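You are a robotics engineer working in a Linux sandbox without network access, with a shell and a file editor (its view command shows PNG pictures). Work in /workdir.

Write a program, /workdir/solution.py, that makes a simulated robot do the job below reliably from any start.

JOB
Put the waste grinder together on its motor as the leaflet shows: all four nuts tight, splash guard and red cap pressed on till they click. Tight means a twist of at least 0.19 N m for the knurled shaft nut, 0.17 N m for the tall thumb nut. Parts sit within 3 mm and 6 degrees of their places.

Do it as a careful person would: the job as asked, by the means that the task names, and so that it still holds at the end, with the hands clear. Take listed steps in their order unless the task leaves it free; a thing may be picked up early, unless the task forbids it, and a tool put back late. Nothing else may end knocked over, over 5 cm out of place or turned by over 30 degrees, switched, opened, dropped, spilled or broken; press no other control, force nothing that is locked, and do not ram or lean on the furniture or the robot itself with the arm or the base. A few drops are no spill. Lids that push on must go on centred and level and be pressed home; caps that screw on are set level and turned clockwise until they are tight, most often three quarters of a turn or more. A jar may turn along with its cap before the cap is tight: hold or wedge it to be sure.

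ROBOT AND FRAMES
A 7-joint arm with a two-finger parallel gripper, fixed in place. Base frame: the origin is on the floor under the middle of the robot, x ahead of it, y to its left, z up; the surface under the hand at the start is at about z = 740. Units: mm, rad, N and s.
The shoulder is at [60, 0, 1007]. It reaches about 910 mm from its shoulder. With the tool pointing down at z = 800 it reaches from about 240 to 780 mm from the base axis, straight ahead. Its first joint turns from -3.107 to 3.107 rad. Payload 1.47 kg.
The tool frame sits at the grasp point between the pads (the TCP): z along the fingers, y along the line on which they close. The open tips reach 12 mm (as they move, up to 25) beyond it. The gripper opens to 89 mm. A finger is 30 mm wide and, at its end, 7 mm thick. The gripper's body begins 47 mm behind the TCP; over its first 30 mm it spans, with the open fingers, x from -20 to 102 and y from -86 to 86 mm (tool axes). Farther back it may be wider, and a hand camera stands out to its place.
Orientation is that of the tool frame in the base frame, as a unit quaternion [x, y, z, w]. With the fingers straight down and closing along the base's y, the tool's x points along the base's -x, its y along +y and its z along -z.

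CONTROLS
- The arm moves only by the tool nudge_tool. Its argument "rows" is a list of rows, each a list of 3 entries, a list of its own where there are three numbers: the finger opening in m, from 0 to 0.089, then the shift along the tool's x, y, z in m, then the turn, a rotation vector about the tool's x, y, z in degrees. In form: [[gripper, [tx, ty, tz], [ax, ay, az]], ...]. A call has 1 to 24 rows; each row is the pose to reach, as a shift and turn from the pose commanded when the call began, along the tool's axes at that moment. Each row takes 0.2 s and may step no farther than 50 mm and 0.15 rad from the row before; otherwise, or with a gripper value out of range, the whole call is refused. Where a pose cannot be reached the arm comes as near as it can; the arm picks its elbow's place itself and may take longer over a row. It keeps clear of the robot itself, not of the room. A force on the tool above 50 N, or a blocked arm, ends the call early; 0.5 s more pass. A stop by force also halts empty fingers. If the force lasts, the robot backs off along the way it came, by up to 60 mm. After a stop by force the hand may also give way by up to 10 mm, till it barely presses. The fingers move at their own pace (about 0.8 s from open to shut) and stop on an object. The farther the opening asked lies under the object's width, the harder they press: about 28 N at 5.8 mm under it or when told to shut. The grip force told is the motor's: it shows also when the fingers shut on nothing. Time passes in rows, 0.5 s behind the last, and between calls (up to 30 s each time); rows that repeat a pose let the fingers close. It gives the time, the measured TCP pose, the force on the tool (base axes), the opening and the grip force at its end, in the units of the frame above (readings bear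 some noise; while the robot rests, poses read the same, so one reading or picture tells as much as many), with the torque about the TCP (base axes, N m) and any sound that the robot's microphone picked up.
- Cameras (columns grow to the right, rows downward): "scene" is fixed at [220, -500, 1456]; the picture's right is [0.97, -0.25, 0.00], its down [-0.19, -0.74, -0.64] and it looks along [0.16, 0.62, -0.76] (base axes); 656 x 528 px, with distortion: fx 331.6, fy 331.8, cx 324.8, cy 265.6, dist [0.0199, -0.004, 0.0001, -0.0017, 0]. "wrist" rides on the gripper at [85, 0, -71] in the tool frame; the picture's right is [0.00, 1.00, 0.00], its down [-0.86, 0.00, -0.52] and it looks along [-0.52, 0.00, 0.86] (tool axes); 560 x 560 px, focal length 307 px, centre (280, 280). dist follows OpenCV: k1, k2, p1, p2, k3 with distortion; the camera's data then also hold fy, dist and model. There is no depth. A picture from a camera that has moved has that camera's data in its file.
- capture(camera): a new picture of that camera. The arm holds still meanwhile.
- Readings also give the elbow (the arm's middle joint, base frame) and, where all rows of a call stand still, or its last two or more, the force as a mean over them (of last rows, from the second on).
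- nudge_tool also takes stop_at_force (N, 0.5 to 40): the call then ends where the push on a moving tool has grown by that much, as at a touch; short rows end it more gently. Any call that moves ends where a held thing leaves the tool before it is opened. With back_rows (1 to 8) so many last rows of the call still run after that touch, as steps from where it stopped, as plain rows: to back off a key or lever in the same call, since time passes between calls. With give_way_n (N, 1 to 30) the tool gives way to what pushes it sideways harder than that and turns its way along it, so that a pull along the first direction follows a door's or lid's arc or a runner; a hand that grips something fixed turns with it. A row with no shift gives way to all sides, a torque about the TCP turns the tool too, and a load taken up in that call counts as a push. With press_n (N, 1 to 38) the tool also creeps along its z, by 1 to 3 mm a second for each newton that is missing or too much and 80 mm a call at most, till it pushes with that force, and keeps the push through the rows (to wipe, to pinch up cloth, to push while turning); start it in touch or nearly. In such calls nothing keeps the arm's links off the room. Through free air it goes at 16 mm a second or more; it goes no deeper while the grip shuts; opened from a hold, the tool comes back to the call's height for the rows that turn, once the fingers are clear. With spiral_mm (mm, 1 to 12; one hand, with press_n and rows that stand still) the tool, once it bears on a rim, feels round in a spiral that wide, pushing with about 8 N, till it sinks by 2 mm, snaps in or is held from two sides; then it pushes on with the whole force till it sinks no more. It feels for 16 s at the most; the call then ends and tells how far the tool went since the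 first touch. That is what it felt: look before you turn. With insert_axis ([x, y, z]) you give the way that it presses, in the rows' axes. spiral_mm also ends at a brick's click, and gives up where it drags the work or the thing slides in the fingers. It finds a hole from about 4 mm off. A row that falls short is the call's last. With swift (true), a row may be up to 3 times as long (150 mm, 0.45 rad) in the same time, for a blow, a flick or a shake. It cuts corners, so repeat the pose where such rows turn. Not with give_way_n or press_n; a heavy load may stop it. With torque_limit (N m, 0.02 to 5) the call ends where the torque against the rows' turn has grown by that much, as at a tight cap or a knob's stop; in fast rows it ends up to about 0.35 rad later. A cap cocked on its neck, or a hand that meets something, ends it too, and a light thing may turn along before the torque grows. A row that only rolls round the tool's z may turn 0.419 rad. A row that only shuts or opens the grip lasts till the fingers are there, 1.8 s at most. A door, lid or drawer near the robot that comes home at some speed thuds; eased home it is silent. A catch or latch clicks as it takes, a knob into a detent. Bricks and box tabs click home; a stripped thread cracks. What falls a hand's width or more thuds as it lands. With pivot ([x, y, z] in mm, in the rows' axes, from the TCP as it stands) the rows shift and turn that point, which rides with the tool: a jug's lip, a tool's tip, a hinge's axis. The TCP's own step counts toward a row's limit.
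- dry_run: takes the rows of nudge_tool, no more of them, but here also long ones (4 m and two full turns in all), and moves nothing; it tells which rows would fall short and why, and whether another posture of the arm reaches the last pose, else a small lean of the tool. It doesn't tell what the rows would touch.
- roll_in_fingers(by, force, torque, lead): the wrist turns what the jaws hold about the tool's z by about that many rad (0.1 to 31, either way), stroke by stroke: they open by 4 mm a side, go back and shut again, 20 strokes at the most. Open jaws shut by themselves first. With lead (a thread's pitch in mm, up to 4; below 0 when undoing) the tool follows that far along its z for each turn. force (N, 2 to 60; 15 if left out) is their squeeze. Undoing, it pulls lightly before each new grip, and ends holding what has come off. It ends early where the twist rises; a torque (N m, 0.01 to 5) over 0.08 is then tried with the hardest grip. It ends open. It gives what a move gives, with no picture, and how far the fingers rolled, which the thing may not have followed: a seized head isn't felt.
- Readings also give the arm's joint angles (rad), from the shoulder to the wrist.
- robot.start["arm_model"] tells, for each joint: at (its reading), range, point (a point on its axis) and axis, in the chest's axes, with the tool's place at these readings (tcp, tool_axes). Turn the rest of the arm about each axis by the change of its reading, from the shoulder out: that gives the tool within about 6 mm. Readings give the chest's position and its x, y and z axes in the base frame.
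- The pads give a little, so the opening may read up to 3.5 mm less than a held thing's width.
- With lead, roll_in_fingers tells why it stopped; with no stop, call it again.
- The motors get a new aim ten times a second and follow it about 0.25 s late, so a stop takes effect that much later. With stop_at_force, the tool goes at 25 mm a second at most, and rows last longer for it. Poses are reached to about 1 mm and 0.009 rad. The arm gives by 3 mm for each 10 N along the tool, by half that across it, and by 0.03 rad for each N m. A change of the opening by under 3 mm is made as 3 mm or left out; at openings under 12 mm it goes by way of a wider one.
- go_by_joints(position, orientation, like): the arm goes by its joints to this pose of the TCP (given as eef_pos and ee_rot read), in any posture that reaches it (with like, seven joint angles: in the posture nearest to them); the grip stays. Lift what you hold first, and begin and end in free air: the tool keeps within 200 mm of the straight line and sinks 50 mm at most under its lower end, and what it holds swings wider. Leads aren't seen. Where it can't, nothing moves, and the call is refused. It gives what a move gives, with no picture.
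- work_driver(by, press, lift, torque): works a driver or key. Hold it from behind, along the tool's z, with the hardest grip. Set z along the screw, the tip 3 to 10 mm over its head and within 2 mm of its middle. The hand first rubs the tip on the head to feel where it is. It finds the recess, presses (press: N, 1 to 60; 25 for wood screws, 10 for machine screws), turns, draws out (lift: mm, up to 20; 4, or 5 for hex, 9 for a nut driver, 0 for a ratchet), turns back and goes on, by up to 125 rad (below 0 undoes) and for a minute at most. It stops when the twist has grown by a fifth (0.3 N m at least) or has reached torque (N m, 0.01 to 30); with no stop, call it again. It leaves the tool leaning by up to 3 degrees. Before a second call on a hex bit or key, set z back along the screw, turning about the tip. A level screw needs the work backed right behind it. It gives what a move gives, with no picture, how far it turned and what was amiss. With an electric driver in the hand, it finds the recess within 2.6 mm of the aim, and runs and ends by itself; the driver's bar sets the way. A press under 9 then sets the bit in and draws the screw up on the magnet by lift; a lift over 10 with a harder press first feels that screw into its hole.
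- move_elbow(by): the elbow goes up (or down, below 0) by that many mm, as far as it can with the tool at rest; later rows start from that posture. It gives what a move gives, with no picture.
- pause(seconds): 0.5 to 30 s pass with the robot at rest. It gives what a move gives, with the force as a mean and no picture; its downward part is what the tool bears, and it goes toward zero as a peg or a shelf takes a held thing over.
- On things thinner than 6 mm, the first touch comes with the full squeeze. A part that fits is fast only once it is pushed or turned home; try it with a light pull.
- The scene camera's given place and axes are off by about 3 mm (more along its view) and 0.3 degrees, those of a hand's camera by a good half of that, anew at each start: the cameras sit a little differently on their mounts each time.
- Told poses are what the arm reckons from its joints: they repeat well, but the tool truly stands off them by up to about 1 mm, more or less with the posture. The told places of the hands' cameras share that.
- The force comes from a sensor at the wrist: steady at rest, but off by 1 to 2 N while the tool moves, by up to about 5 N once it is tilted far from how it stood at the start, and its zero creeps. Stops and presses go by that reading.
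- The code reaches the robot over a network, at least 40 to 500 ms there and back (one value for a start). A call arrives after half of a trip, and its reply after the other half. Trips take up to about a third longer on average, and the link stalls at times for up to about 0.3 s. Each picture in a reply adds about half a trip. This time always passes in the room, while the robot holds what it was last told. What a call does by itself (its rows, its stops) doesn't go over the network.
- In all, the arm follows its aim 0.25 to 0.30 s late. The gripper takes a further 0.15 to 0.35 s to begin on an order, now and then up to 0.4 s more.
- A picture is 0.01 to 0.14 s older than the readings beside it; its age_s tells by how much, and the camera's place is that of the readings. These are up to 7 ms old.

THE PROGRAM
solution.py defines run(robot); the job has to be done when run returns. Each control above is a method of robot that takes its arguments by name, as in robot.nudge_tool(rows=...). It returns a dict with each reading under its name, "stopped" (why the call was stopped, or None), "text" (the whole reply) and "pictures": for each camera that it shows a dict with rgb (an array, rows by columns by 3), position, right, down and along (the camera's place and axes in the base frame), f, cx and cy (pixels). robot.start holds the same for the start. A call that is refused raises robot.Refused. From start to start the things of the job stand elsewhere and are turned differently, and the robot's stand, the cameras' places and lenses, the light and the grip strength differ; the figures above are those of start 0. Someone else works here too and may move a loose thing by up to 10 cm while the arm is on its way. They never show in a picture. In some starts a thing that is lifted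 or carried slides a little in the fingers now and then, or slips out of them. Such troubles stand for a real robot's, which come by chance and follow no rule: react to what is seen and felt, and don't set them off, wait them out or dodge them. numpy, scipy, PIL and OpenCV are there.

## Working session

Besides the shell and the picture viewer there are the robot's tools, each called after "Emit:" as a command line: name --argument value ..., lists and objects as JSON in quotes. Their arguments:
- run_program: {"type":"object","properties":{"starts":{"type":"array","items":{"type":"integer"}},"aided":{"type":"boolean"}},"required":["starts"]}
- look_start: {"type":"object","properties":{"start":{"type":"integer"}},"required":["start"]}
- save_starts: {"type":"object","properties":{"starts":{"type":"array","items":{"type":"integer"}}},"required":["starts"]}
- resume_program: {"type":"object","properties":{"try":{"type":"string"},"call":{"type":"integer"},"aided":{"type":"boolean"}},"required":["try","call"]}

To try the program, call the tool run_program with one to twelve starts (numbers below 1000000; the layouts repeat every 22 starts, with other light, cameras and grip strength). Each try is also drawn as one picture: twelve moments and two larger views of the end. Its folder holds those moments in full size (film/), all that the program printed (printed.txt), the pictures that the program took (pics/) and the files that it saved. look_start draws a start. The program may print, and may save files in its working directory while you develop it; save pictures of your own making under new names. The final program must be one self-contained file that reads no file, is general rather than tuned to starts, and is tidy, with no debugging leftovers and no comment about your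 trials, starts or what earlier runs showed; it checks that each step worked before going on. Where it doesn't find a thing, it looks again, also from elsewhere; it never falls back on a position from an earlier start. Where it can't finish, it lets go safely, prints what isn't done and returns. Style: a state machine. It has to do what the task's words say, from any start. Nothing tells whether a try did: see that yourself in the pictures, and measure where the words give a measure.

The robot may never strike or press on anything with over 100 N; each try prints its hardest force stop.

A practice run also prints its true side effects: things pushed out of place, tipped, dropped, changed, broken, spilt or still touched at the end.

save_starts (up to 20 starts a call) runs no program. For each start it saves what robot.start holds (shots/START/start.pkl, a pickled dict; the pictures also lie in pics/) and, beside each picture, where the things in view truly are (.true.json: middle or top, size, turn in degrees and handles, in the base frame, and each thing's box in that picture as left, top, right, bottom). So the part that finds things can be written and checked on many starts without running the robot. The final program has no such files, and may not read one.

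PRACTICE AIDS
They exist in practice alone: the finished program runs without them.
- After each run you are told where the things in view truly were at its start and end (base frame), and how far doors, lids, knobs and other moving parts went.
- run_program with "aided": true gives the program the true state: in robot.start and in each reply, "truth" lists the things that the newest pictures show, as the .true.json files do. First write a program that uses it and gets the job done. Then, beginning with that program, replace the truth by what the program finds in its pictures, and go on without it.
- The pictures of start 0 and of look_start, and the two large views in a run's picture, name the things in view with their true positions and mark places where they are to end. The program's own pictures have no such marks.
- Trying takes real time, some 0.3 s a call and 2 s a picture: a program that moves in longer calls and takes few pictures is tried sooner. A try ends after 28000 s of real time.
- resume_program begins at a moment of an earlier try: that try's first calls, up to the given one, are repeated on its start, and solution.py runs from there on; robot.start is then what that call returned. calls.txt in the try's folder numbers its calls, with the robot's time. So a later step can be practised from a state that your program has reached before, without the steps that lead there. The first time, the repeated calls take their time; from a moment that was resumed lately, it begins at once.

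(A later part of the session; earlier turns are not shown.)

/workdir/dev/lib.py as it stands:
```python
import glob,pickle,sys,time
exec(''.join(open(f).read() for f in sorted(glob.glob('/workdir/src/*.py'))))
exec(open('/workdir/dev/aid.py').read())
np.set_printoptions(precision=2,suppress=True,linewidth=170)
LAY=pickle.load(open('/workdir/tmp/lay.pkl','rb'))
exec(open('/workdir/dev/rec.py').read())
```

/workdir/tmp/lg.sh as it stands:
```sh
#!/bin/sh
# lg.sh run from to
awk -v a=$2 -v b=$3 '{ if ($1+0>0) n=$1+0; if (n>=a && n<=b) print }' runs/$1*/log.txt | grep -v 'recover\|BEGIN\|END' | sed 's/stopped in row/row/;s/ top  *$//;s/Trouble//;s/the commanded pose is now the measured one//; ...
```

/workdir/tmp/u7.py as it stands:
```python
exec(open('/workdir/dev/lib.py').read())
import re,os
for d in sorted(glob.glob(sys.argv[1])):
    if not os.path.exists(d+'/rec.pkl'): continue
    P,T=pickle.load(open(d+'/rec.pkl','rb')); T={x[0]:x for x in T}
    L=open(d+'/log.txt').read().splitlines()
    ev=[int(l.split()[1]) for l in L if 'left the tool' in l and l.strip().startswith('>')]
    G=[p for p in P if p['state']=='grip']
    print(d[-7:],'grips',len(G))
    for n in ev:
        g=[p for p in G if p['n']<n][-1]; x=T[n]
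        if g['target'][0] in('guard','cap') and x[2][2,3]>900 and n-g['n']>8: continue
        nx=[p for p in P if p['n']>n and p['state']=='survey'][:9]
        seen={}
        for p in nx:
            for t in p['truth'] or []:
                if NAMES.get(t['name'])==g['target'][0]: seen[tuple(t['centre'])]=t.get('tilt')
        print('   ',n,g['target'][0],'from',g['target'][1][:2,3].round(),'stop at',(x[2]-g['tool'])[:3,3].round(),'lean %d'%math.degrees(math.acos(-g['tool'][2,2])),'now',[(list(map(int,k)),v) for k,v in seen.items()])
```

Emit:
run_program --starts '[57,59,64,60,47,55,50,52,53,56,58,61]' --aided true

```text
start 57: the program ran to its end; ended at 1552 s after 950 calls; force stops 0; side effects: none; picture: runs/029_start57/film.png
truly, at the start (base frame, mm): shaft seal middle [380.0, 240.0, 744.0], turned 148.0 degrees; shaft spacer middle [323.0, 230.0, 745.0], turned 30.0 degrees; spinning plate middle [501.0, 204.0, 748.0], turned -45.0 degrees; swivel lug middle [253.0, 330.0, 746.0], turned 40.0 degrees; swivel lug middle [303.0, 284.0, 746.0], turned 120.0 degrees; grind ring middle [616.0, 307.0, 760.0], turned 170.0 degrees; grinder hopper middle [287.0, 587.0, 781.0], turned -43.0 degrees; knurled shaft nut middle [537.0, 86.0, 748.0], turned 72.0 degrees; tall thumb nut middle [417.0, 139.0, 755.0], turned 72.0 degrees; tall thumb nut middle [646.0, 162.0, 751.0], turned 168.0 degrees; tall thumb nut middle [310.0, 180.0, 751.0], turned 99.0 degrees; splash guard middle [163.0, 411.0, 748.0], turned -27.0 degrees; inlet cap middle [234.0, 276.0, 749.0], turned -65.0 degrees; grinder motor middle [394.0, 394.0, 814.0], turned -45.0 degrees; leaflet middle [524.0, 657.0, 873.0], turned -48.0 degrees
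truly, at the end (base frame, mm): spinning plate middle [384.0, 384.0, 870.0], turned -46.0 degrees; swivel lug middle [359.0, 411.0, 870.0], turned 133.0 degrees; swivel lug middle [410.0, 357.0, 870.0], turned -48.0 degrees; grinder hopper middle [389.0, 389.0, 896.0], turned -46.0 degrees; knurled shaft nut middle [384.0, 384.0, 886.0], turned -166.0 degrees; tall thumb nut middle [442.0, 442.0, 888.0], turned 74.0 degrees; tall thumb nut middle [419.0, 310.0, 888.0], turned 131.0 degrees; tall thumb nut middle [310.0, 419.0, 888.0], turned 2.0 degrees; splash guard middle [384.0, 384.0, 935.0], turned -44.0 degrees; inlet cap middle [337.0, 338.0, 923.0], turned -96.0 degrees; grinder motor middle [394.0, 394.0, 814.0], turned -45.0 degrees; nut holder middle [433.0, 87.0, 751.0], turned -30.0 degrees; leaflet middle [524.0, 657.0, 873.0], turned -48.0 degrees
Trouble: the fingers met something by the thumb nut
Trouble: stopped while lifting: stopped in row 2: the held thing left the tool; the commanded pose is now the measured one
Trouble: the hopper does not go onto its seat
Trouble: the thumb nut does not go onto its seat
Trouble: the holder is not where it was
The grinder is together.

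start 59: the program ran to its end; ended at 1787 s after 1005 calls; force stops 0; side effects: none; picture: runs/029_start59/film.png
truly, at the start (base frame, mm): shaft seal middle [351.0, -280.0, 744.0], turned -56.0 degrees; shaft spacer middle [33.0, -491.0, 745.0], turned -114.0 degrees; spinning plate middle [190.0, -595.0, 748.0], turned -84.0 degrees; swivel lug middle [304.0, -382.0, 746.0], turned 66.0 degrees; swivel lug middle [337.0, -334.0, 746.0], turned 121.0 degrees; grind ring middle [370.0, -635.0, 760.0], turned -147.0 degrees; grinder hopper middle [624.0, -332.0, 781.0], turned -124.0 degrees; knurled shaft nut middle [284.0, -245.0, 748.0], turned 153.0 degrees; tall thumb nut middle [139.0, -447.0, 755.0], turned 127.0 degrees; tall thumb nut middle [68.0, -550.0, 751.0], turned -150.0 degrees; tall thumb nut middle [300.0, -486.0, 750.0], turned 91.0 degrees; splash guard middle [453.0, -154.0, 748.0], turned 63.0 degrees; inlet cap middle [523.0, -83.0, 749.0], turned 121.0 degrees
truly, at the end (base frame, mm): spinning plate middle [419.0, -419.0, 870.0], turned -136.0 degrees; swivel lug middle [392.0, -445.0, 870.0], turned -138.0 degrees; grind ring middle [420.0, -419.0, 863.0], turned -162.0 degrees; grinder hopper middle [425.0, -425.0, 896.0], turned -135.0 degrees; knurled shaft nut middle [419.0, -419.0, 886.0], turned 47.0 degrees; tall thumb nut middle [454.0, -345.0, 888.0], turned 67.0 degrees; tall thumb nut middle [477.0, -478.0, 888.0], turned -123.0 degrees; tall thumb nut middle [345.0, -454.0, 888.0], turned -59.0 degrees; splash guard middle [420.0, -420.0, 935.0], turned 62.0 degrees; inlet cap middle [373.0, -373.0, 923.0], turned -177.0 degrees; grinder motor middle [430.0, -430.0, 814.0], turned -135.0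 degrees; nut holder middle [163.0, -438.0, 751.0], turned -119.0 degrees; leaflet middle [589.0, -689.0, 873.0], turned -137.0 degrees
Trouble: stopped while lifting: stopped in row 2: the held thing left the tool; the commanded pose is now the measured one
Trouble: stopped while lifting: stopped in row 3: the held thing left the tool; the commanded pose is now the measured one
Trouble: the guard does not go onto its seat
Trouble: stopped while lifting: stopped in row 4: the held thing left the tool; the commanded pose is now the measured one
Trouble: the cap does not click
The grinder is together.

start 64: the program ran to its end; ended at 1728 s after 879 calls; force stops 0; side effects: none; picture: runs/029_start64/film.png
truly, at the start (base frame, mm): shaft seal middle [197.0, 417.0, 744.0], turned -123.0 degrees; shaft spacer middle [336.0, 209.0, 745.0], turned 9.0 degrees; spinning plate middle [576.0, 160.0, 748.0], turned -48.0 degrees; swivel lug middle [307.0, 389.0, 746.0], turned 36.0 degrees; swivel lug middle [348.0, 340.0, 746.0], turned -46.0 degrees; grind ring middle [685.0, 299.0, 760.0], turned -35.0 degrees; grinder hopper middle [314.0, 611.0, 781.0], turned -45.0 degrees; knurled shaft nut middle [224.0, 486.0, 748.0], turned 10.0 degrees; tall thumb nut middle [278.0, 327.0, 751.0], turned 161.0 degrees; tall thumb nut middle [546.0, 293.0, 751.0], turned -52.0 degrees; tall thumb nut middle [473.0, 227.0, 751.0], turned 170.0 degrees; splash guard middle [122.0, 531.0, 748.0], turned 102.0 degrees; inlet cap middle [406.0, 280.0, 749.0], turned 96.0 degrees; nut holder middle [462.0, 144.0, 751.0], turned -45.0 degrees
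truly, at the end (base frame, mm): spinning plate middle [420.0, 420.0, 870.0], turned -48.0 degrees; swivel lug middle [444.0, 392.0, 870.0], turned -49.0 degrees; grind ring middle [420.0, 420.0, 863.0], turned 40.0 degrees; grinder hopper middle [426.0, 425.0, 896.0], turned -45.0 degrees; knurled shaft nut middle [420.0, 420.0, 886.0], turned 42.0 degrees; tall thumb nut middle [345.0, 454.0, 888.0], turned -118.0 degrees; tall thumb nut middle [454.0, 346.0, 888.0], turned 5.0 degrees; tall thumb nut middle [478.0, 478.0, 888.0], turned 16.0 degrees; splash guard middle [421.0, 420.0, 935.0], turned 88.0 degrees; inlet cap middle [374.0, 373.0, 923.0], turned -149.0 degrees; grinder motor middle [430.0, 430.0, 814.0], turned -45.0 degrees; nut holder middle [460.0, 134.0, 751.0], turned -44.0 degrees; leaflet middle [593.0, 671.0, 873.0], turned -39.0 degrees
Trouble: the thumb nut is not where it was put
Trouble: the cap does not click
Trouble: the cap does not click
Trouble: the cap does not click
The grinder is together.

start 60: the program ran to its end; ended at 1396 s after 742 calls; force stops 0; side effects: none; picture: runs/029_start60/film.png
truly, at the start (base frame, mm): shaft seal middle [358.0, 389.0, 744.0], turned 6.0 degrees; shaft spacer middle [529.0, 404.0, 745.0], turned 79.0 degrees; spinning plate middle [584.0, 274.0, 748.0], turned 153.0 degrees; swivel lug middle [300.0, 345.0, 746.0], turned -88.0 degrees; swivel lug middle [239.0, 576.0, 746.0], turned -165.0 degrees; grind ring middle [629.0, 453.0, 760.0], turned -48.0 degrees; grinder hopper middle [354.0, 722.0, 781.0], turned -41.0 degrees; knurled shaft nut middle [403.0, 293.0, 748.0], turned 44.0 degrees; tall thumb nut middle [255.0, 383.0, 751.0], turned 163.0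 degrees; tall thumb nut middle [471.0, 325.0, 751.0], turned -83.0 degrees; tall thumb nut middle [417.0, 342.0, 750.0], turned 145.0 degrees; splash guard middle [132.0, 585.0, 748.0], turned 38.0 degrees; inlet cap middle [314.0, 563.0, 749.0], turned 146.0 degrees; grinder motor middle [430.0, 500.0, 814.0], turned -45.0 degrees; nut holder middle [462.0, 214.0, 751.0], turned -45.0 degrees
truly, at the end (base frame, mm): spinning plate middle [419.0, 490.0, 870.0], turned 132.0 degrees; swivel lug middle [444.0, 462.0, 870.0], turned -48.0 degrees; grind ring middle [420.0, 490.0, 863.0], turned -17.0 degrees; grinder hopper middle [425.0, 495.0, 896.0], turned -45.0 degrees; knurled shaft nut middle [419.0, 490.0, 886.0], turned 60.0 degrees; tall thumb nut middle [345.0, 525.0, 888.0], turned -85.0 degrees; tall thumb nut middle [477.0, 548.0, 888.0], turned 1.0 degrees; tall thumb nut middle [454.0, 416.0, 888.0], turned 118.0 degrees; splash guard middle [420.0, 490.0, 935.0], turned 21.0 degrees; inlet cap middle [373.0, 443.0, 923.0], turned 57.0 degrees; grinder motor middle [430.0, 500.0, 814.0], turned -45.0 degrees; nut holder middle [461.0, 215.0, 751.0], turned -45.0 degrees; leaflet middle [674.0, 719.0, 873.0], turned -45.0 degrees
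Trouble: the lug does not go onto its seat
The grinder is together.

start 47: the program ran to its end; ended at 713 s after 379 calls; force stops 0; side effects: none; picture: runs/029_start47/film.png
truly, at the start (base frame, mm): shaft seal middle [310.0, 183.0, 744.0], turned -11.0 degrees; shaft spacer middle [321.0, 279.0, 745.0], turned 95.0 degrees; spinning plate middle [444.0, -57.0, 748.0], turned -91.0 degrees; swivel lug middle [290.0, 379.0, 746.0], turned -95.0 degrees; swivel lug middle [369.0, 199.0, 746.0], turned 8.0 degrees; grind ring middle [608.0, -79.0, 760.0], turned -113.0 degrees; grinder hopper middle [577.0, 396.0, 781.0], turned -78.0 degrees; knurled shaft nut middle [621.0, 33.0, 748.0], turned -59.0 degrees; tall thumb nut middle [328.0, 67.0, 750.0], turned -168.0 degrees; tall thumb nut middle [342.0, -206.0, 750.0], turned 168.0 degrees; tall thumb nut middle [260.0, -202.0, 750.0], turned -99.0 degrees; splash guard middle [379.0, 403.0, 748.0], turned 39.0 degrees; inlet cap middle [363.0, 18.0, 749.0], turned 8.0 degrees; grinder motor middle [507.0, 150.0, 814.0], turned -90.0 degrees
truly, at the end (base frame, mm): spinning plate middle [493.0, 150.0, 870.0], turned -104.0 degrees; swivel lug middle [501.0, 187.0, 870.0], turned 89.0 degrees; swivel lug middle [511.0, -165.0, 746.0], turned 84.0 degrees; grind ring middle [608.0, -79.0, 760.0], turned -113.0 degrees; grinder hopper middle [577.0, 396.0, 781.0], turned -78.0 degrees; knurled shaft nut middle [621.0, 33.0, 748.0], turned -59.0 degrees; tall thumb nut middle [328.0, 67.0, 750.0], turned -168.0 degrees; tall thumb nut middle [342.0, -206.0, 750.0], turned 168.0 degrees; tall thumb nut middle [260.0, -202.0, 750.0], turned -99.0 degrees; splash guard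 middle [379.0, 403.0, 748.0], turned 39.0 degrees; inlet cap middle [363.0, 18.0, 749.0], turned 8.0 degrees; grinder motor middle [507.0, 150.0, 814.0], turned -90.0 degrees; leaflet middle [800.0, 225.0, 873.0], turned -93.0 degrees
Trouble: stopped on the way: the held thing left the tool; the commanded pose is now the measured one
Trouble: the lug does not go onto its seat
Trouble: the lug does not go onto its seat
Trouble: stopped on the way: the held thing left the tool; the commanded pose is now the measured one
Trouble: stopped while lifting: stopped in row 5: the held thing left the tool; the commanded pose is now the measured one
Trouble: the lug does not go onto its seat
Not done: lug, lug, shaft nut, ring, hopper, thumb nut, thumb nut, thumb nut, guard, cap

start 55: the program ran to its end; ended at 2008 s after 1058 calls; force stops 0; side effects: none; picture: runs/029_start55/film.png
truly, at the start (base frame, mm): shaft seal middle [321.0, 437.0, 744.0], turned 25.0 degrees; shaft spacer middle [500.0, 460.0, 745.0], turned -158.0 degrees; spinning plate middle [537.0, 351.0, 748.0], turned 39.0 degrees; swivel lug middle [168.0, 492.0, 746.0], turned -10.0 degrees; swivel lug middle [545.0, 177.0, 746.0], turned -65.0 degrees; grind ring middle [655.0, 487.0, 760.0], turned -35.0 degrees; grinder hopper middle [321.0, 768.0, 781.0], turned -160.0 degrees; knurled shaft nut middle [281.0, 539.0, 748.0], turned 123.0 degrees; tall thumb nut middle [216.0, 540.0, 750.0], turned -52.0 degrees; tall thumb nut middle [586.0, 248.0, 750.0], turned 146.0 degrees; tall thumb nut middle [362.0, 337.0, 751.0], turned -73.0 degrees; splash guard middle [120.0, 627.0, 748.0], turned -43.0 degrees; inlet cap middle [229.0, 480.0, 749.0], turned 112.0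 degrees; nut holder middle [462.0, 285.0, 751.0], turned -45.0 degrees; housing seal middle [607.0, 147.0, 743.0], turned -45.0 degrees; inlet elbow middle [690.0, 237.0, 755.0], turned -45.0 degrees
truly, at the end (base frame, mm): spinning plate middle [419.0, 561.0, 870.0], turned 135.0 degrees; swivel lug middle [446.0, 535.0, 870.0], turned -45.0 degrees; grind ring middle [419.0, 561.0, 863.0], turned -35.0 degrees; grinder hopper middle [425.0, 566.0, 896.0], turned -45.0 degrees; knurled shaft nut middle [419.0, 561.0, 886.0], turned 79.0 degrees; tall thumb nut middle [477.0, 619.0, 888.0], turned 74.0 degrees; tall thumb nut middle [454.0, 486.0, 888.0], turned 58.0 degrees; tall thumb nut middle [345.0, 595.0, 888.0], turned 39.0 degrees; splash guard middle [420.0, 561.0, 936.0], turned -89.0 degrees; inlet cap middle [229.0, 480.0, 749.0], turned 112.0 degrees; grinder motor middle [430.0, 571.0, 814.0], turned -45.0 degrees; leaflet middle [654.0, 792.0, 873.0], turned -45.0 degrees
Trouble: stopped while lifting: stopped in row 6: the held thing left the tool; the commanded pose is now the measured one
Trouble: stopped while lifting: stopped in row 5: the held thing left the tool; the commanded pose is now the measured one
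Trouble: the guard does not click
Trouble: no guard is to be seen
Trouble: no guard is to be seen
Trouble: no guard is to be seen
Trouble: no guard is to be seen
Trouble: no guard is to be seen
Not done: guard, cap

start 50: the program ran to its end; ended at 755 s after 506 calls; force stops 0; side effects: none; picture: runs/029_start50/film.png
truly, at the start (base frame, mm): shaft seal middle [560.0, -83.0, 744.0], turned -76.0 degrees; shaft spacer middle [755.0, 69.0, 745.0], turned -79.0 degrees; spinning plate middle [529.0, -201.0, 748.0], turned 72.0 degrees; swivel lug middle [410.0, 4.0, 746.0], turned -16.0 degrees; swivel lug middle [426.0, -277.0, 746.0], turned 151.0 degrees; grind ring middle [709.0, -227.0, 760.0], turned -18.0 degrees; grinder hopper middle [664.0, 261.0, 781.0], turned -86.0 degrees; knurled shaft nut middle [395.0, 63.0, 748.0], turned 68.0 degrees; tall thumb nut middle [495.0, 32.0, 750.0], turned 154.0 degrees; tall thumb nut middle [461.0, 163.0, 751.0], turned 144.0 degrees; tall thumb nut middle [382.0, -181.0, 750.0], turned -58.0 degrees; splash guard middle [477.0, 308.0, 748.0], turned 75.0 degrees; inlet cap middle [412.0, 143.0, 749.0], turned -6.0 degrees; nut holder middle [430.0, -175.0, 751.0], turned -90.0 degrees; grinder motor middle [607.0, 50.0, 814.0], turned -90.0 degrees
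truly, at the end (base frame, mm): spinning plate middle [593.0, 50.0, 870.0], turned 89.0 degrees; swivel lug middle [591.0, 87.0, 870.0], turned 112.0 degrees; swivel lug middle [593.0, 13.0, 870.0], turned -76.0 degrees; grind ring middle [572.0, 335.0, 797.0], turned 69.0 degrees; grinder hopper middle [664.0, 261.0, 781.0], turned -86.0 degrees; knurled shaft nut middle [593.0, 50.0, 886.0], turned 128.0 degrees; tall thumb nut middle [401.0, 139.0, 750.0], turned 35.0 degrees; tall thumb nut middle [468.0, 154.0, 750.0], turned -73.0 degrees; tall thumb nut middle [382.0, -181.0, 750.0], turned -58.0 degrees; splash guard middle [477.0, 308.0, 748.0], turned 75.0 degrees; inlet cap middle [427.0, 152.0, 749.0], turned -20.0 degrees; grinder motor middle [608.0, 50.0, 814.0], turned -90.0 degrees
Trouble: the plate does not go onto its seat
Trouble: stopped on the way: the held thing left the tool; the commanded pose is now the measured one
Trouble: stopped on the way: the held thing left the tool; the commanded pose is now the measured one
Trouble: no ring is to be seen
Trouble: no ring is to be seen
Trouble: no ring is to be seen
Trouble: no ring is to be seen
Not done: ring, hopper, thumb nut, thumb nut, thumb nut, guard, cap

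start 52: the program ran to its end; ended at 1364 s after 820 calls; force stops 0; side effects: none; picture: runs/029_start52/film.png
truly, at the start (base frame, mm): shaft seal middle [291.0, 169.0, 744.0], turned 142.0 degrees; shaft spacer middle [463.0, 238.0, 745.0], turned -89.0 degrees; spinning plate middle [462.0, -285.0, 748.0], turned 7.0 degrees; swivel lug middle [452.0, 170.0, 746.0], turned -25.0 degrees; swivel lug middle [359.0, -97.0, 746.0], turned -51.0 degrees; grind ring middle [600.0, -196.0, 760.0], turned 178.0 degrees; grinder hopper middle [585.0, 232.0, 781.0], turned 1.0 degrees; knurled shaft nut middle [397.0, 75.0, 748.0], turned -100.0 degrees; tall thumb nut middle [300.0, -7.0, 750.0], turned 143.0 degrees; tall thumb nut middle [342.0, -325.0, 750.0], turned 151.0 degrees; tall thumb nut middle [479.0, -176.0, 750.0], turned -177.0 degrees; splash guard middle [350.0, 272.0, 748.0], turned 179.0 degrees; inlet cap middle [327.0, 109.0, 749.0], turned -99.0 degrees; grinder motor middle [507.0, 0.0, 814.0], turned -90.0 degrees; nut holder middle [328.0, -225.0, 751.0], turned -90.0 degrees
truly, at the end (base frame, mm): spinning plate middle [493.0, 0.0, 870.0], turned 89.0 degrees; swivel lug middle [494.0, 39.0, 870.0], turned 91.0 degrees; swivel lug middle [492.0, -37.0, 870.0], turned -92.0 degrees; grinder hopper middle [501.0, 0.0, 896.0], turned -91.0 degrees; knurled shaft nut middle [493.0, 0.0, 886.0], turned -162.0 degrees; tall thumb nut middle [465.0, 77.0, 888.0], turned -83.0 degrees; tall thumb nut middle [575.0, 0.0, 888.0], turned 10.0 degrees; tall thumb nut middle [464.0, -77.0, 888.0], turned 88.0 degrees; splash guard middle [493.0, 0.0, 935.0], turned 164.0 degrees; inlet cap middle [427.0, 1.0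, 923.0], turned -114.0 degrees; grinder motor middle [507.0, 0.0, 814.0], turned -90.0 degrees; nut holder middle [333.0, -235.0, 751.0], turned -91.0 degrees; leaflet middle [803.0, -121.0, 873.0], turned -86.0 degrees
The grinder is together.

start 53: the program ran to its end; ended at 1608 s after 868 calls; force stops 0; side effects: none; picture: runs/029_start53/film.png
truly, at the start (base frame, mm): shaft seal middle [332.0, 345.0, 744.0], turned -143.0 degrees; shaft spacer middle [460.0, 638.0, 745.0], turned 80.0 degrees; spinning plate middle [494.0, 303.0, 748.0], turned -48.0 degrees; swivel lug middle [134.0, 443.0, 746.0], turned 27.0 degrees; swivel lug middle [257.0, 340.0, 746.0], turned -16.0 degrees; grind ring middle [664.0, 367.0, 760.0], turned -35.0 degrees; grinder hopper middle [256.0, 703.0, 781.0], turned -42.0 degrees; knurled shaft nut middle [481.0, 579.0, 748.0], turned -107.0 degrees; tall thumb nut middle [170.0, 389.0, 750.0], turned 152.0 degrees; tall thumb nut middle [542.0, 195.0, 750.0], turned 178.0 degrees; tall thumb nut middle [587.0, 459.0, 750.0], turned -166.0 degrees; splash guard middle [142.0, 586.0, 748.0], turned -68.0 degrees; inlet cap middle [230.0, 459.0, 749.0], turned -43.0 degrees; grinder motor middle [359.0, 500.0, 814.0], turned -45.0 degrees
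truly, at the end (base frame, mm): spinning plate middle [349.0, 490.0, 870.0], turned -45.0 degrees; swivel lug middle [376.0, 464.0, 870.0], turned -47.0 degrees; grind ring middle [350.0, 490.0, 863.0], turned 9.0 degrees; grinder hopper middle [355.0, 496.0, 896.0], turned -45.0 degrees; tall thumb nut middle [407.0, 548.0, 888.0], turned -17.0 degrees; tall thumb nut middle [383.0, 416.0, 888.0], turned 45.0 degrees; tall thumb nut middle [275.0, 525.0, 888.0], turned 119.0 degrees; splash guard middle [350.0, 491.0, 935.0], turned -100.0 degrees; inlet cap middle [230.0, 459.0, 749.0], turned -43.0 degrees; grinder motor middle [359.0, 500.0, 814.0], turned -45.0 degrees
Trouble: the guard does not click
Trouble: no guard is to be seen
Trouble: no guard is to be seen
Trouble: no guard is to be seen
Trouble: no guard is to be seen
Trouble: no guard is to be seen
Not done: guard, cap

start 56: the program ran to its end; ended at 1185 s after 703 calls; force stops 0; side effects: none; picture: runs/029_start56/film.png
truly, at the start (base frame, mm): shaft seal middle [100.0, 401.0, 744.0], turned 24.0 degrees; shaft spacer middle [255.0, 264.0, 745.0], turned 47.0 degrees; spinning plate middle [409.0, 275.0, 748.0], turned -137.0 degrees; swivel lug middle [127.0, 484.0, 746.0], turned -81.0 degrees; swivel lug middle [479.0, 140.0, 746.0], turned 10.0 degrees; grind ring middle [511.0, 385.0, 760.0], turned 60.0 degrees; grinder hopper middle [216.0, 659.0, 781.0], turned -37.0 degrees; knurled shaft nut middle [152.0, 309.0, 748.0], turned -65.0 degrees; tall thumb nut middle [181.0, 351.0, 751.0], turned 171.0 degrees; tall thumb nut middle [141.0, 436.0, 750.0], turned 148.0 degrees; tall thumb nut middle [287.0, 327.0, 750.0], turned -150.0 degrees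; splash guard middle [0.0, 490.0, 748.0], turned 78.0 degrees; inlet cap middle [150.0, 537.0, 749.0], turned 166.0 degrees; grinder motor middle [324.0, 465.0, 814.0], turned -45.0 degrees
truly, at the end (base frame, mm): spinning plate middle [313.0, 455.0, 870.0], turned -48.0 degrees; swivel lug middle [338.0, 427.0, 870.0], turned -49.0 degrees; grinder hopper middle [319.0, 461.0, 896.0], turned -45.0 degrees; knurled shaft nut middle [313.0, 455.0, 886.0], turned 10.0 degrees; tall thumb nut middle [239.0, 490.0, 888.0], turned 118.0 degrees; tall thumb nut middle [348.0, 380.0, 888.0], turned 120.0 degrees; tall thumb nut middle [371.0, 513.0, 888.0], turned 44.0 degrees; splash guard middle [314.0, 456.0, 935.0], turned 46.0 degrees; inlet cap middle [267.0, 409.0, 923.0], turned -164.0 degrees; grinder motor middle [324.0, 465.0, 814.0], turned -45.0 degrees; nut holder middle [357.0, 179.0, 751.0], turned -45.0 degrees; leaflet middle [502.0, 702.0, 873.0], turned -41.0 degrees
Trouble: the cap does not click
The grinder is together.

start 58: the program ran to its end; ended at 1306 s after 786 calls; force stops 0; side effects: none; picture: runs/029_start58/film.png
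truly, at the start (base frame, mm): shaft seal middle [82.0, 462.0, 744.0], turned -120.0 degrees; shaft spacer middle [226.0, 364.0, 745.0], turned -64.0 degrees; spinning plate middle [470.0, 309.0, 748.0], turned 142.0 degrees; swivel lug middle [488.0, 111.0, 746.0], turned -60.0 degrees; swivel lug middle [204.0, 462.0, 746.0], turned -32.0 degrees; grind ring middle [558.0, 420.0, 760.0], turned -50.0 degrees; grinder hopper middle [247.0, 722.0, 781.0], turned -132.0 degrees; knurled shaft nut middle [260.0, 438.0, 748.0], turned -139.0 degrees; tall thumb nut middle [312.0, 204.0, 751.0], turned -101.0 degrees; tall thumb nut middle [308.0, 343.0, 750.0], turned -101.0 degrees; tall thumb nut middle [635.0, 333.0, 750.0], turned -163.0 degrees; splash guard middle [158.0, 543.0, 748.0], turned 26.0 degrees; inlet cap middle [-6.0, 561.0, 749.0], turned 114.0 degrees; grinder motor middle [359.0, 500.0, 814.0], turned -45.0 degrees
truly, at the end (base frame, mm): spinning plate middle [349.0, 490.0, 870.0], turned 134.0 degrees; swivel lug middle [375.0, 464.0, 870.0], turned -49.0 degrees; swivel lug middle [322.0, 518.0, 870.0], turned 135.0 degrees; grind ring middle [349.0, 490.0, 863.0], turned -5.0 degrees; grinder hopper middle [354.0, 496.0, 896.0], turned -45.0 degrees; knurled shaft nut middle [349.0, 490.0, 886.0], turned 145.0 degrees; tall thumb nut middle [407.0, 548.0, 888.0], turned -22.0 degrees; tall thumb nut middle [274.0, 525.0, 888.0], turned -124.0 degrees; tall thumb nut middle [383.0, 416.0, 888.0], turned 59.0 degrees; splash guard middle [349.0, 491.0, 935.0], turned -1.0 degrees; inlet cap middle [303.0, 444.0, 923.0], turned -156.0 degrees; grinder motor middle [359.0, 500.0, 814.0], turned -45.0 degrees; nut holder middle [393.0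, 213.0, 751.0], turned -46.0 degrees; leaflet middle [594.0, 709.0, 873.0], turned -48.0 degrees
The grinder is together.

start 61: the program ran to its end; ended at 1189 s after 665 calls; force stops 0; side effects: sd board tipped; sd board was pushed out of place; picture: runs/029_start61/film.png
truly, at the start (base frame, mm): shaft seal middle [258.0, 444.0, 744.0], turned -7.0 degrees; shaft spacer middle [412.0, 190.0, 745.0], turned 37.0 degrees; spinning plate middle [571.0, 274.0, 748.0], turned -45.0 degrees; swivel lug middle [298.0, 392.0, 746.0], turned -77.0 degrees; swivel lug middle [317.0, 514.0, 746.0], turned 102.0 degrees; grind ring middle [696.0, 355.0, 760.0], turned -68.0 degrees; grinder hopper middle [362.0, 656.0, 781.0], turned -40.0 degrees; knurled shaft nut middle [399.0, 272.0, 748.0], turned -78.0 degrees; tall thumb nut middle [658.0, 183.0, 751.0], turned -100.0 degrees; tall thumb nut middle [571.0, 81.0, 750.0], turned -136.0 degrees; tall thumb nut middle [546.0, 209.0, 750.0], turned 30.0 degrees; splash guard middle [182.0, 548.0, 748.0], turned -56.0 degrees; inlet cap middle [365.0, 341.0, 749.0], turned -29.0 degrees; grinder motor middle [465.0, 465.0, 814.0], turned -45.0 degrees
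truly, at the end (base frame, mm): spinning plate middle [455.0, 455.0, 870.0], turned -46.0 degrees; swivel lug middle [481.0, 428.0, 870.0], turned -49.0 degrees; grind ring middle [454.0, 454.0, 863.0], turned -99.0 degrees; grinder hopper middle [460.0, 459.0, 896.0], turned -45.0 degrees; knurled shaft nut middle [455.0, 455.0, 886.0], turned -62.0 degrees; tall thumb nut middle [657.0, 183.0, 750.0], turned -97.0 degrees; tall thumb nut middle [591.0, 86.0, 751.0], turned -2.0 degrees; tall thumb nut middle [548.0, 210.0, 750.0], turned 31.0 degrees; splash guard middle [182.0, 548.0, 748.0], turned -56.0 degrees; inlet cap middle [365.0, 341.0, 749.0], turned -29.0 degrees; grinder motor middle [465.0, 465.0, 814.0], turned -45.0 degrees
Trouble: stopped on the way: the held thing left the tool; the commanded pose is now the measured one
Trouble: stopped on the way: the held thing left the tool; the commanded pose is now the measured one
Trouble: the hopper does not go onto its seat
Trouble: the thumb nut does not go onto its seat
Not done: thumb nut, thumb nut, thumb nut, guard, cap
```

```bash
cd /workdir; python3 tmp/u7.py 'runs/029_*' | cut -c1-200 | grep -v grips; grep -h "REFUSED\|POSTURE\|elbow\|leant" runs/029_*/log.txt | sed 's/  */ /g' | cut -c1-260 | head -20; grep -H " press " runs/029_*/log.txt | sed 's/  */ /g;s/runs.029_start//;s/.log.txt//' | cut -c1-200
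```

```text
 > POSTURE 257 [-0.37 0.01 -0. 2.08 0.07 1.07 1.14] [ 0.01 -0.11 -0.06 2.21 0.02 1.05 -0.07]
 > POSTURE 310 [-0.05 0.03 -0. 2.08 -0. 1.03 0.28] [ 0.29 0.03 -0.35 2.08 0.01 1.03 0.27]
 > POSTURE 403 [ 0.1 0.02 0. 1.95 0.37 1.37 -2.14] [ 0.41 0.02 -0.32 1.94 0.37 1.38 -2.14]
 > POSTURE 453 [ 0.63 -0.01 0. 2.05 0.23 0.97 -1.1 ] [ 0.93 -0.02 -0.3 2.05 0.23 0.97 -1.09]
 > REFUSED 622 go_by_joints it found no way there; nothing moved [ 0.64 -0.65 0. 2.53 0. 1.27 -2.79] from [ 0.62 0.73 -0.07 1.29 -0.7 2.38 2.46]
 > elbow 624 [ 0.34 0.28 0.28 1.7 -0.51 2.04 0.77] [ 0.34 0.28 0.28 1.7 -0.51 2.04 0.78]
 > elbow 626 [ 0.25 0.04 0.35 1.91 -0.36 1.82 -0.15] [ 0.25 0.04 0.35 1.91 -0.36 1.83 -0.15]
 > elbow 628 [ 0.29 -0.2 0.29 2.12 -0.18 1.62 -1.09] [ 0.29 -0.2 0.3 2.12 -0.19 1.62 -1.09]
 > REFUSED 667 go_by_joints it found no way there; nothing moved [ 0.52 0.79 0. 1.16 -0.49 2.56 2.69] from [ 0.48 -0.13 0.12 2.06 -0.09 1.64 -1.08]
 > elbow 672 [ 0.76 0.66 -0.34 1.33 -0.34 2.35 1.91] [ 0.76 0.66 -0.34 1.33 -0.34 2.35 1.91]
 > elbow 674 [ 0.85 0.85 -0.54 1.2 -0.36 2.45 2.42] [ 0.74 0.81 -0.36 1.19 -0.41 2.48 2.51]
 > REFUSED 2 go_by_joints it found no way there; nothing moved [ 1.65 -0.76 0. 1.84 0. 2.05 -2.85] from [ 2.43 -0.84 -0.26 1.83 -0.23 2.11 -1.01]
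 > elbow 3 [ 2.5 -0.86 -0.27 1.83 -0.25 2.13 -1.18] [ 2.5 -0.86 -0.27 1.83 -0.25 2.13 -1.18]
 > elbow 5 [ 2.61 -0.89 -0.28 1.82 -0.28 2.16 -1.33] [ 2.61 -0.88 -0.28 1.82 -0.28 2.16 -1.33]
 > elbow 7 [ 2.67 -0.9 -0.3 1.82 -0.29 2.18 -1.46] [ 2.67 -0.9 -0.29 1.82 -0.29 2.17 -1.46]
 > elbow 9 [ 2.7 -0.91 -0.3 1.81 -0.3 2.18 -1.66] [ 2.7 -0.9 -0.3 1.81 -0.3 2.18 -1.66]
 > elbow 11 [ 2.65 -0.89 -0.3 1.82 -0.29 2.16 -1.93] [ 2.65 -0.89 -0.3 1.82 -0.29 2.16 -1.93]
 > elbow 13 [ 2.66 -0.88 -0.32 1.82 -0.29 2.16 -2.15] [ 2.53 -0.85 -0.29 1.83 -0.26 2.13 -2.25]
 > REFUSED 15 go_by_joints it found no way there; nothing moved [ 1.65 -0.76 0. 1.84 0. 2.05 -2.2 ] from [ 2.53 -0.85 -0.29 1.83 -0.26 2.13 -2.25]
 > elbow 16 [ 2.5 -0.86 -0.27 1.82 -0.24 2.14 -2.1 ] [ 2.5 -0.85 -0.27 1.82 -0.24 2.14 -2.11]
52: press True Fz [ 4. 6. 9. 10. 12. 15. 17. 18. 21. 1.] z [ 0. -0.1 0.1 -0.2 -0.3 -0.5 -0.5 -0.7 -1.8 -0.7]
52: press True Fz [ 5. 6. 8. 10. 0.] z [-0.1 -0.1 -0.1 -1.1 -1. ]
53: press False Fz [ 7. 8. 10. 12. 14. 16. 18. 20. 22. 23. 26. 27. 30. 6.] z [-0.2 -0.3 -0.5 -0.4 -0.6 -0.4 -0.5 -0.7 -0.9 -1.1 -1.3 -1.5 -1.8 0.1]
55: press False Fz [ 2. 3. 5. 9. 8. 9. 12. 13. 14. 16. 17. 18. 20. 3.] z [-0.1 -0.1 -0.2 1.8 -0.9 -1. -1.2 -1.3 -1.4 -1.8 -2. -2.2 -2.3 -0.1]
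56: press True Fz [ 4. 5. 6. 9. 10. 13. 15. 16. 18. 20. 1.] z [-0.1 -0.2 -0.3 -0.4 -0.3 -0.5 -0.6 -0.8 -1.1 -2.3 -1. ]
56: press False Fz [ 6. 8. 12. 13. 17. 18. 21. 21. 21. 22. 22. 22. 22. -11.] z [ 0. 0. 0. 0. -0.1 -0.1 -0.7 -1.3 -3.1 -3.6 -5.4 -6.3 -7.9 -7.9]
56: press True Fz [ 4. 5. 7. 10. 11. 0.] z [-0.1 -0.1 -0.2 -0.3 -1.2 -1.2]
57: press True Fz [ 4. 5. 6. 10. 11. 13. 16. 18. 19. 21. 23. 0.] z [-0.1 -0.2 -0.2 -0.5 -0.4 -0.6 -0.8 -0.9 -1.2 -1.5 -2.6 -1.2]
57: press True Fz [ 4. 6. 8. 11. 11. 1.] z [ 0. -0.1 -0.2 -0.3 -1. -0.9]
58: press True Fz [ 4. 5. 6. 13. 9. 11. 12. 15. 16. 18. 20. 22. 1.] z [-0.2 -0.2 -0.3 1.7 -0.9 -1.1 -1.2 -1.5 -1.6 -1.8 -2.1 -3.1 -1.1]
58: press True Fz [3. 6. 8. 9. 1.] z [ 0. -0.1 -0.2 -1.4 -1.3]
59: press True Fz [ 3. 4. 6. 8. 9. 12. 14. 15. 18. 19. 21. -1.] z [ 0. -0.1 -0.2 -0.2 -0.3 -0.6 -0.7 -0.8 -1.1 -1.3 -1.9 -0.8]
59: press False Fz [ 1. 3. 6. 8. 11. 13. 16. 18. 21. 22. 21. 22. 22. -10.] z [ 0. 0. 0. 0. 0. 0. 0. 0. -0.3 -1. -1.9 -2.7 -5. -5. ]
59: press True Fz [ 3. 4. 8. 9. 9. -0.] z [-0.1 -0.1 -0.2 -0.3 -1.2 -1.2]
60: press True Fz [ 2. 4. 5. 8. 8. 9. 10. 13. 16. 17. 18. 20. 22. -1.] z [ 0. -0.1 -0.2 -0.1 -0.8 -0.9 -1.1 -0.9 -1.2 -1.3 -1.5 -1.7 -2.2 -2.2]
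60: press True Fz [ 4. 5. 7. 9. 11. 0.] z [ 0. -0.1 -0.1 -0.3 -1.2 -1.2]
64: press True Fz [ 4. 6. 7. 9. 10. 13. 15. 17. 19. 20. 22. 24. 1.] z [ 0. -0.1 0.5 -0.3 -0.4 -0.9 -1. -0.9 -1.1 -1.2 -1.4 -2.6 -0.7]
64: press False Fz [ 7. 8. 12. 14. 17. 19. 20. 21. 22. 23. 26. 24. 27. -4.] z [ 0. 0. 0. 0. 0. 0. -0.8 -1.6 -2.7 -2.7 -3. -4.7 -4.7 -4.7]
64: press False Fz [ 4. 8. 9. 12. 14. 17. 19. 21. 21. 23. 23. 24. 28. -1.] z [ 0. 0. 0. 0. 0. 0. 0. -0.3 -1.4 -1.4 -3.2 -3.2 -3.2 -3.2]
64: press False Fz [ 3. 6. 8. 11. 13. 16. 18. 21. 22. 24. 24. 26. 29. -1.] z [ 0. 0. 0. 0. 0. 0. 0. -0.1 -0.1 -1.6 -2.9 -3. -3.2 -3.2]
64: press True Fz [ 3. 7. 8. 11. 1.] z [ 0. -0.1 -0.2 -1.3 -1.3]Traceback (most recent call last):
  File "/workdir/tmp/u7.py", line 11, in <module>
    g=[p for p in G if p['n']<n][-1]; x=T[n]
      ~~~~~~~~~~~~~~~~~~~~~~~~~~^^^^
IndexError: list index out of range
```

```bash
cd /workdir && sed -i "s/G=\[p for p in P if p\['state'\]=='grip'\]/G=[p for p in P if p['state']=='approach']/; s/(x\[2\]-g\['tool'\])\[:3,3\].round()/(x[2][:3,3]-g['target'][1][:3,3]).round()/" tmp/u7.py; python3 tmp/u7.py 'runs/029_*' | cut -c1-170 ; grep -c REFUSED runs/029_*/log.txt | tr '\n' ' ' | sed 's/runs.029_start//g;s/.log.txt//g'; for s in 53 55 56; do grep -n -B4 "press False" runs/029_start$s/log.txt | sed 's/  */ /g' | cut -c1-140; done
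```

```text
start47 grips 22
    85 plate from [444. -55.] stop at [ 1. -1. 62.] lean 0 now [([445, -58, 748], 0)]
    257 lug from [365. 198.] stop at [ 123. -216.  211.] lean 4 now [([494, 187, 870], 0), ([499, -61, 746], 0)]
    288 lug from [503. -58.] stop at [ 12.  77. 164.] lean 15 now [([494, 187, 870], 0), ([531, -26, 746], 0)]
start50 grips 18
    292 ring from [ 708. -228.] stop at [-20. 125. 122.] lean 0 now [([713, -171, 760], 0)]
    325 ring from [ 712. -171.] stop at [-171.  235.  234.] lean 0 now [([572, 335, 797], 90)]
start52 grips 37
start53 grips 30
start55 grips 38
    44 seal from [320. 436.] stop at [ 16.  24. 200.] lean 0 now [([338, 458, 744], 0)]
    345 hopper from [317. 775.] stop at [ 43. -42. 230.] lean 37 now [([379, 702, 781], 0)]
start56 grips 34
start57 grips 46
    132 plate from [500. 202.] stop at [ 2.  1. 62.] lean 0 now [([501, 204, 748], 0)]
start58 grips 36
start59 grips 50
    328 hopper from [ 617. -327.] stop at [  1.   0. 115.] lean 0 now [([626, -334, 781], 0)]
    329 hopper from [ 617. -327.] stop at [  1.   0. 120.] lean 0 now [([626, -334, 781], 0)]
    521 thumb nut from [ 183. -402.] stop at [  2.   1. 119.] lean 0 now [([184, -401, 775], 0), ([477, -477, 888], 0), ([300, -486, 750], 82)]
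    878 cap from [523. -82.] stop at [ -13. -146.  154.] lean 22 now [([518, -194, 749], 0)]
start60 grips 38
start61 grips 32
    105 lug from [296. 393.] stop at [14. 13. 97.] lean 0 now [([312, 419, 746], 0), ([317, 514, 746], 0)]
    292 ring from [694. 353.] stop at [-145.   62.  122.] lean 0 now [([610, 414, 760], 0)]
start64 grips 40
47:0 50:0 52:0 53:0 55:0 56:0 57:2 58:4 59:7 60:0 61:0 64:0 98- 621 grip open 28.0 sq 27.8 
99- 629 align ERR[0.4 -0.6 -0.2] | base 0.74/323 [ 1.2 -0.5 -1.1] ERR[0.4 0.2 -0.3] yaw-1.3 
100- > 631 heard: snap
101- 631 seat n1 over -1.7 dxy [-0.2 -0.7] F [ 0.6 2.1 -9. ] 
102: press False Fz [ 7. 8. 10. 12. 14. 16. 18. 20. 22. 23. 26. 27. 30. 6.] z [-0.2 -0.3 -0.5 -0.4 -0.6 -0.4 -0.5 -0.7 -0.9 -1.1 -1.3 -1.5 -
120- 804 approach 0.48/279 off 1.1 ERR[-0.7 -0.3 -0.7] top 
121- 810 grip open 28.4 sq 27.5 
122- 819 align ERR[-0.2 0.2 1.0] tilt2 | base 0.73/372 [-0.2 -0. -0.1] ERR[-1.1 0.5 -0.2] yaw0.1 
123- 821 seat n1 over 1.2 dxy [0.6 0.4] F [-1.1 -0.2 0.7] 
124: press False Fz [ 2. 3. 5. 9. 8. 9. 12. 13. 14. 16. 17. 18. 20. 3.] z [-0.1 -0.1 -0.2 1.8 -0.9 -1. -1.2 -1.3 -1.4 -1.8 -2. -2.2 -2.3 -0.
107- 623 grip open 22.0 sq 28.6 
108- 631 align ERR[1.4 1.0 0.4] | base 0.43/157 [-0.2 -0.4 0.8] ERR[0.4 -0.1 -0.3] yaw0.0 
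109- > 635 the tool went since the first touch: [0.2, -0.2, -1.0] | heard: snap | stopped in row 2: it sank and bears again, or is held from
110- 633 seat n5 over -1.7 dxy [0.8 1. ] F [ 0. -2.1 2.8] 
111: press False Fz [ 6. 8. 12. 13. 17. 18. 21. 21. 21. 22. 22. 22. 22. -11.] z [ 0. 0. 0. 0. -0.1 -0.1 -0.7 -1.3 -3.1 -3.6 -5.4 -6.3 -7.9 -
```

```bash
cd /workdir && tmp/lg.sh 029_start47 70 400 | grep -v "^ > [0-9]* row 1: contact\|grip open" | cut -c1-150
```

```text
 71 seat n1 over -0.2 dxy [-0.4 0 ] F [0 -0.2 0.9] 
 74 check 0.74/61 [0.3 0.1 0 ] ERR[1.6 0.3 -0.0] 
 75 plan == plate -> motor cost 4.8 lean 0 j7 -0.9 
 75 approach 0.71/314 off 0.0 ERR[1.2 0.5 0.2] yaw0.2 top thu28 
 > 85 stopped: the held thing left the tool; 
 84 carry TROUBLE ('stopped on the way: the held thing left the tool; ') open 0.0 sq 22.8 F [0 -0.3 0.1]
 87 survey hop71 rin64 gua73 hol75 thu72 thu69 thu69 cap79 sha78 lug67 lug67 pla75 lack [] (9s)
 106 plan == plate -> motor cost 4.9 lean 0 j7 0.6 
 106 approach 0.75/321 off 0.0 ERR[0.9 -0.0 0.2] yaw-0.4
 119 align ERR[0.2 -0.4 -0.1] yaw-0.1 | base 0.57/388 [0.3 -0.3 0.3] ERR[1.5 0.0 -0.0] yaw0.3 
 121 seat n1 over 0.1 dxy [0.1 -0.3] F [0.2 -0.2 -2. ] 
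 124 check 0.69/306 [-0.4 -0.4 0.1] ERR[0.5 -0.5 0.2] yaw-0.1 
 125 plan == lug -> plate cost 9.3 lean 0 j7 2.7 
 125 approach 0.79/86 off 1.5 ERR[0.4 0.3 -0.5] yaw-0.8
 140 align ERR[0.8 0.3 0.3] tilt4 yaw-5.0 | base 0.63/188 [1.2 -0.6 0.1] ERR[1.0 0.7 0.2] yaw-0.1 
 142 seat n1 over -2.4 dxy [-0.8 -0.2] F [0.2 -0.2 1.3] 
 145 check 0.67/75 [-0.8 -1.3 6.3] ERR[0.1 0.7 0.5] yaw-5.1 
 146 plan == lug -> plate cost 12.9 lean 0 j7 -2.8 
 146 approach 0.77/77 off 1.3 ERR[-0.2 -0.1 -0.5] yaw0.4
 160 align ERR[0.2 -0.2 0.1] tilt1 yaw-0.1 | base 0.66/302 [-2.1 0.7 -2. ] ERR[0.5 -0.5 0.2] yaw-0.0 
 > 164 the tool went since the first touch: [1.5, -1.0, 0.0] | row 2: it sank and bears again, or is held from two sides; 
 > 168 the tool went since the first touch: [1.1, 1.2, -0.6]
 162 seat TROUBLE ('the lug does not go onto its seat') open 16.1 sq 28.3 F [0.1 0.8 1.3]
 178 survey hop71 rin64 gua73 hol75 thu72 thu69 thu69 cap79 sha78 lug67 lug67 lack [] 
 197 plan == lug -> plate cost 24.7 lean 0 j7 -2.7 
 197 approach 0.80/85 off 2.6 ERR[0.2 0.5 -0.5] yaw-0.0
 210 align ERR[0.1 -0.1 0.1] tilt1 yaw-0.2 | base 0.43/306 [0.2 0 -0.1] ERR[0.5 -0.3 0.2] yaw7.8 
 > 214 the tool went since the first touch: [1.2, -0.6, -3.0] | row 2: it sank and bears again, or is held from two sides; 
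 > 218 the tool went since the first touch: [-0.4, 1.6, -0.1] | row 2: it sank and bears again, or is held from two sides; 
 212 seat TROUBLE ('the lug does not go onto its seat') open 16.1 sq 27.6 F [-0.2 -0.2 1.4]
 228 survey hop71 rin64 gua73 hol75 thu72 thu69 thu69 cap79 sha78 lug67 lug67 lack [] 
 247 plan == lug -> table cost -6.8 lean -4 j7 -2.5 (19s)
 247 approach 0.75/76 off 1.4 ERR[0.2 0.5 -0.5] yaw0.4
 > POSTURE 257 [-0.37 0.01 0 2.08 0.07 1.07 1.14] [0.01 -0.11 -0.06 2.21 0.02 1.05 -0.07]
 > 257 heard: thud | stopped: the held thing left the tool; 
 255 carry TROUBLE ('stopped on the way: the held thing left the tool; ') open 0.0 sq 22.2 F [0.1 -4.3 0.1]
 259 survey hop71 rin64 gua73 hol75 thu72 thu69 thu69 cap79 sha78 lug67 lug74 lack [] (7s)
 277 plan == lug -> plate cost 26.0 lean -15 j7 -0.3 
 277 approach 0.66/75 off 2.5 ERR[1.5 0.3 -0.5] yaw-0.6
 > 288 row 5: the held thing left the tool; 
 285 carry TROUBLE ('stopped while lifting: row 5: the held thing left the tool; ') open 0.0 sq 22.5 F [-0.3 0.1 -0.1]
 290 survey hop71 rin64 gua73 hol75 thu72 thu69 thu69 cap79 sha78 lug67 lug76 lack [] (8s)
 309 plan == lug -> table cost -5.2 lean 0 j7 0.3 h3 (19s)
 > POSTURE 310 [-0.05 0.03 0 2.08 0 1.03 0.28] [0.29 0.03 -0.35 2.08 0.01 1.03 0.27]
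 309 approach 0.69/86 off 2.3 ERR[0.6 -0.5 -0.5] yaw-2.6
 323 align 
 324 seat n1 over 0.2 dxy [0.1 -0.5] F [0.3 0.2 1. ] 
 327 check 0.72/86 [-0.2 -2.3 -1.2] ERR[-1.1 -0.4 -0.5] yaw-0.2 
 328 plan == lug -> plate cost 26.2 lean -16 j7 0.9 
 328 approach 0.74/75 off 1.3 ERR[0.3 -0.9 -0.5] yaw-0.3
 344 align ERR[0.2 -0.9 -0.1] yaw-0.1 | base 0.61/336 [-0.6 0.4 -4. ] ERR[0.1 -1.0 0.1] yaw-0.2 
 > 348 the tool went since the first touch: [1.3, -0.3, -0.9]
 > 351 the tool went since the first touch: [5.0, -0.7, -0.9]
 346 seat TROUBLE ('the lug does not go onto its seat') open 16.1 sq 27.9 F [0.3 0 1.9]
 361 survey hop71 rin64 gua73 hol75 thu72 thu69 thu69 cap79 sha78 lug67 lug72 lack [] (4s)
 380 give_up 
```

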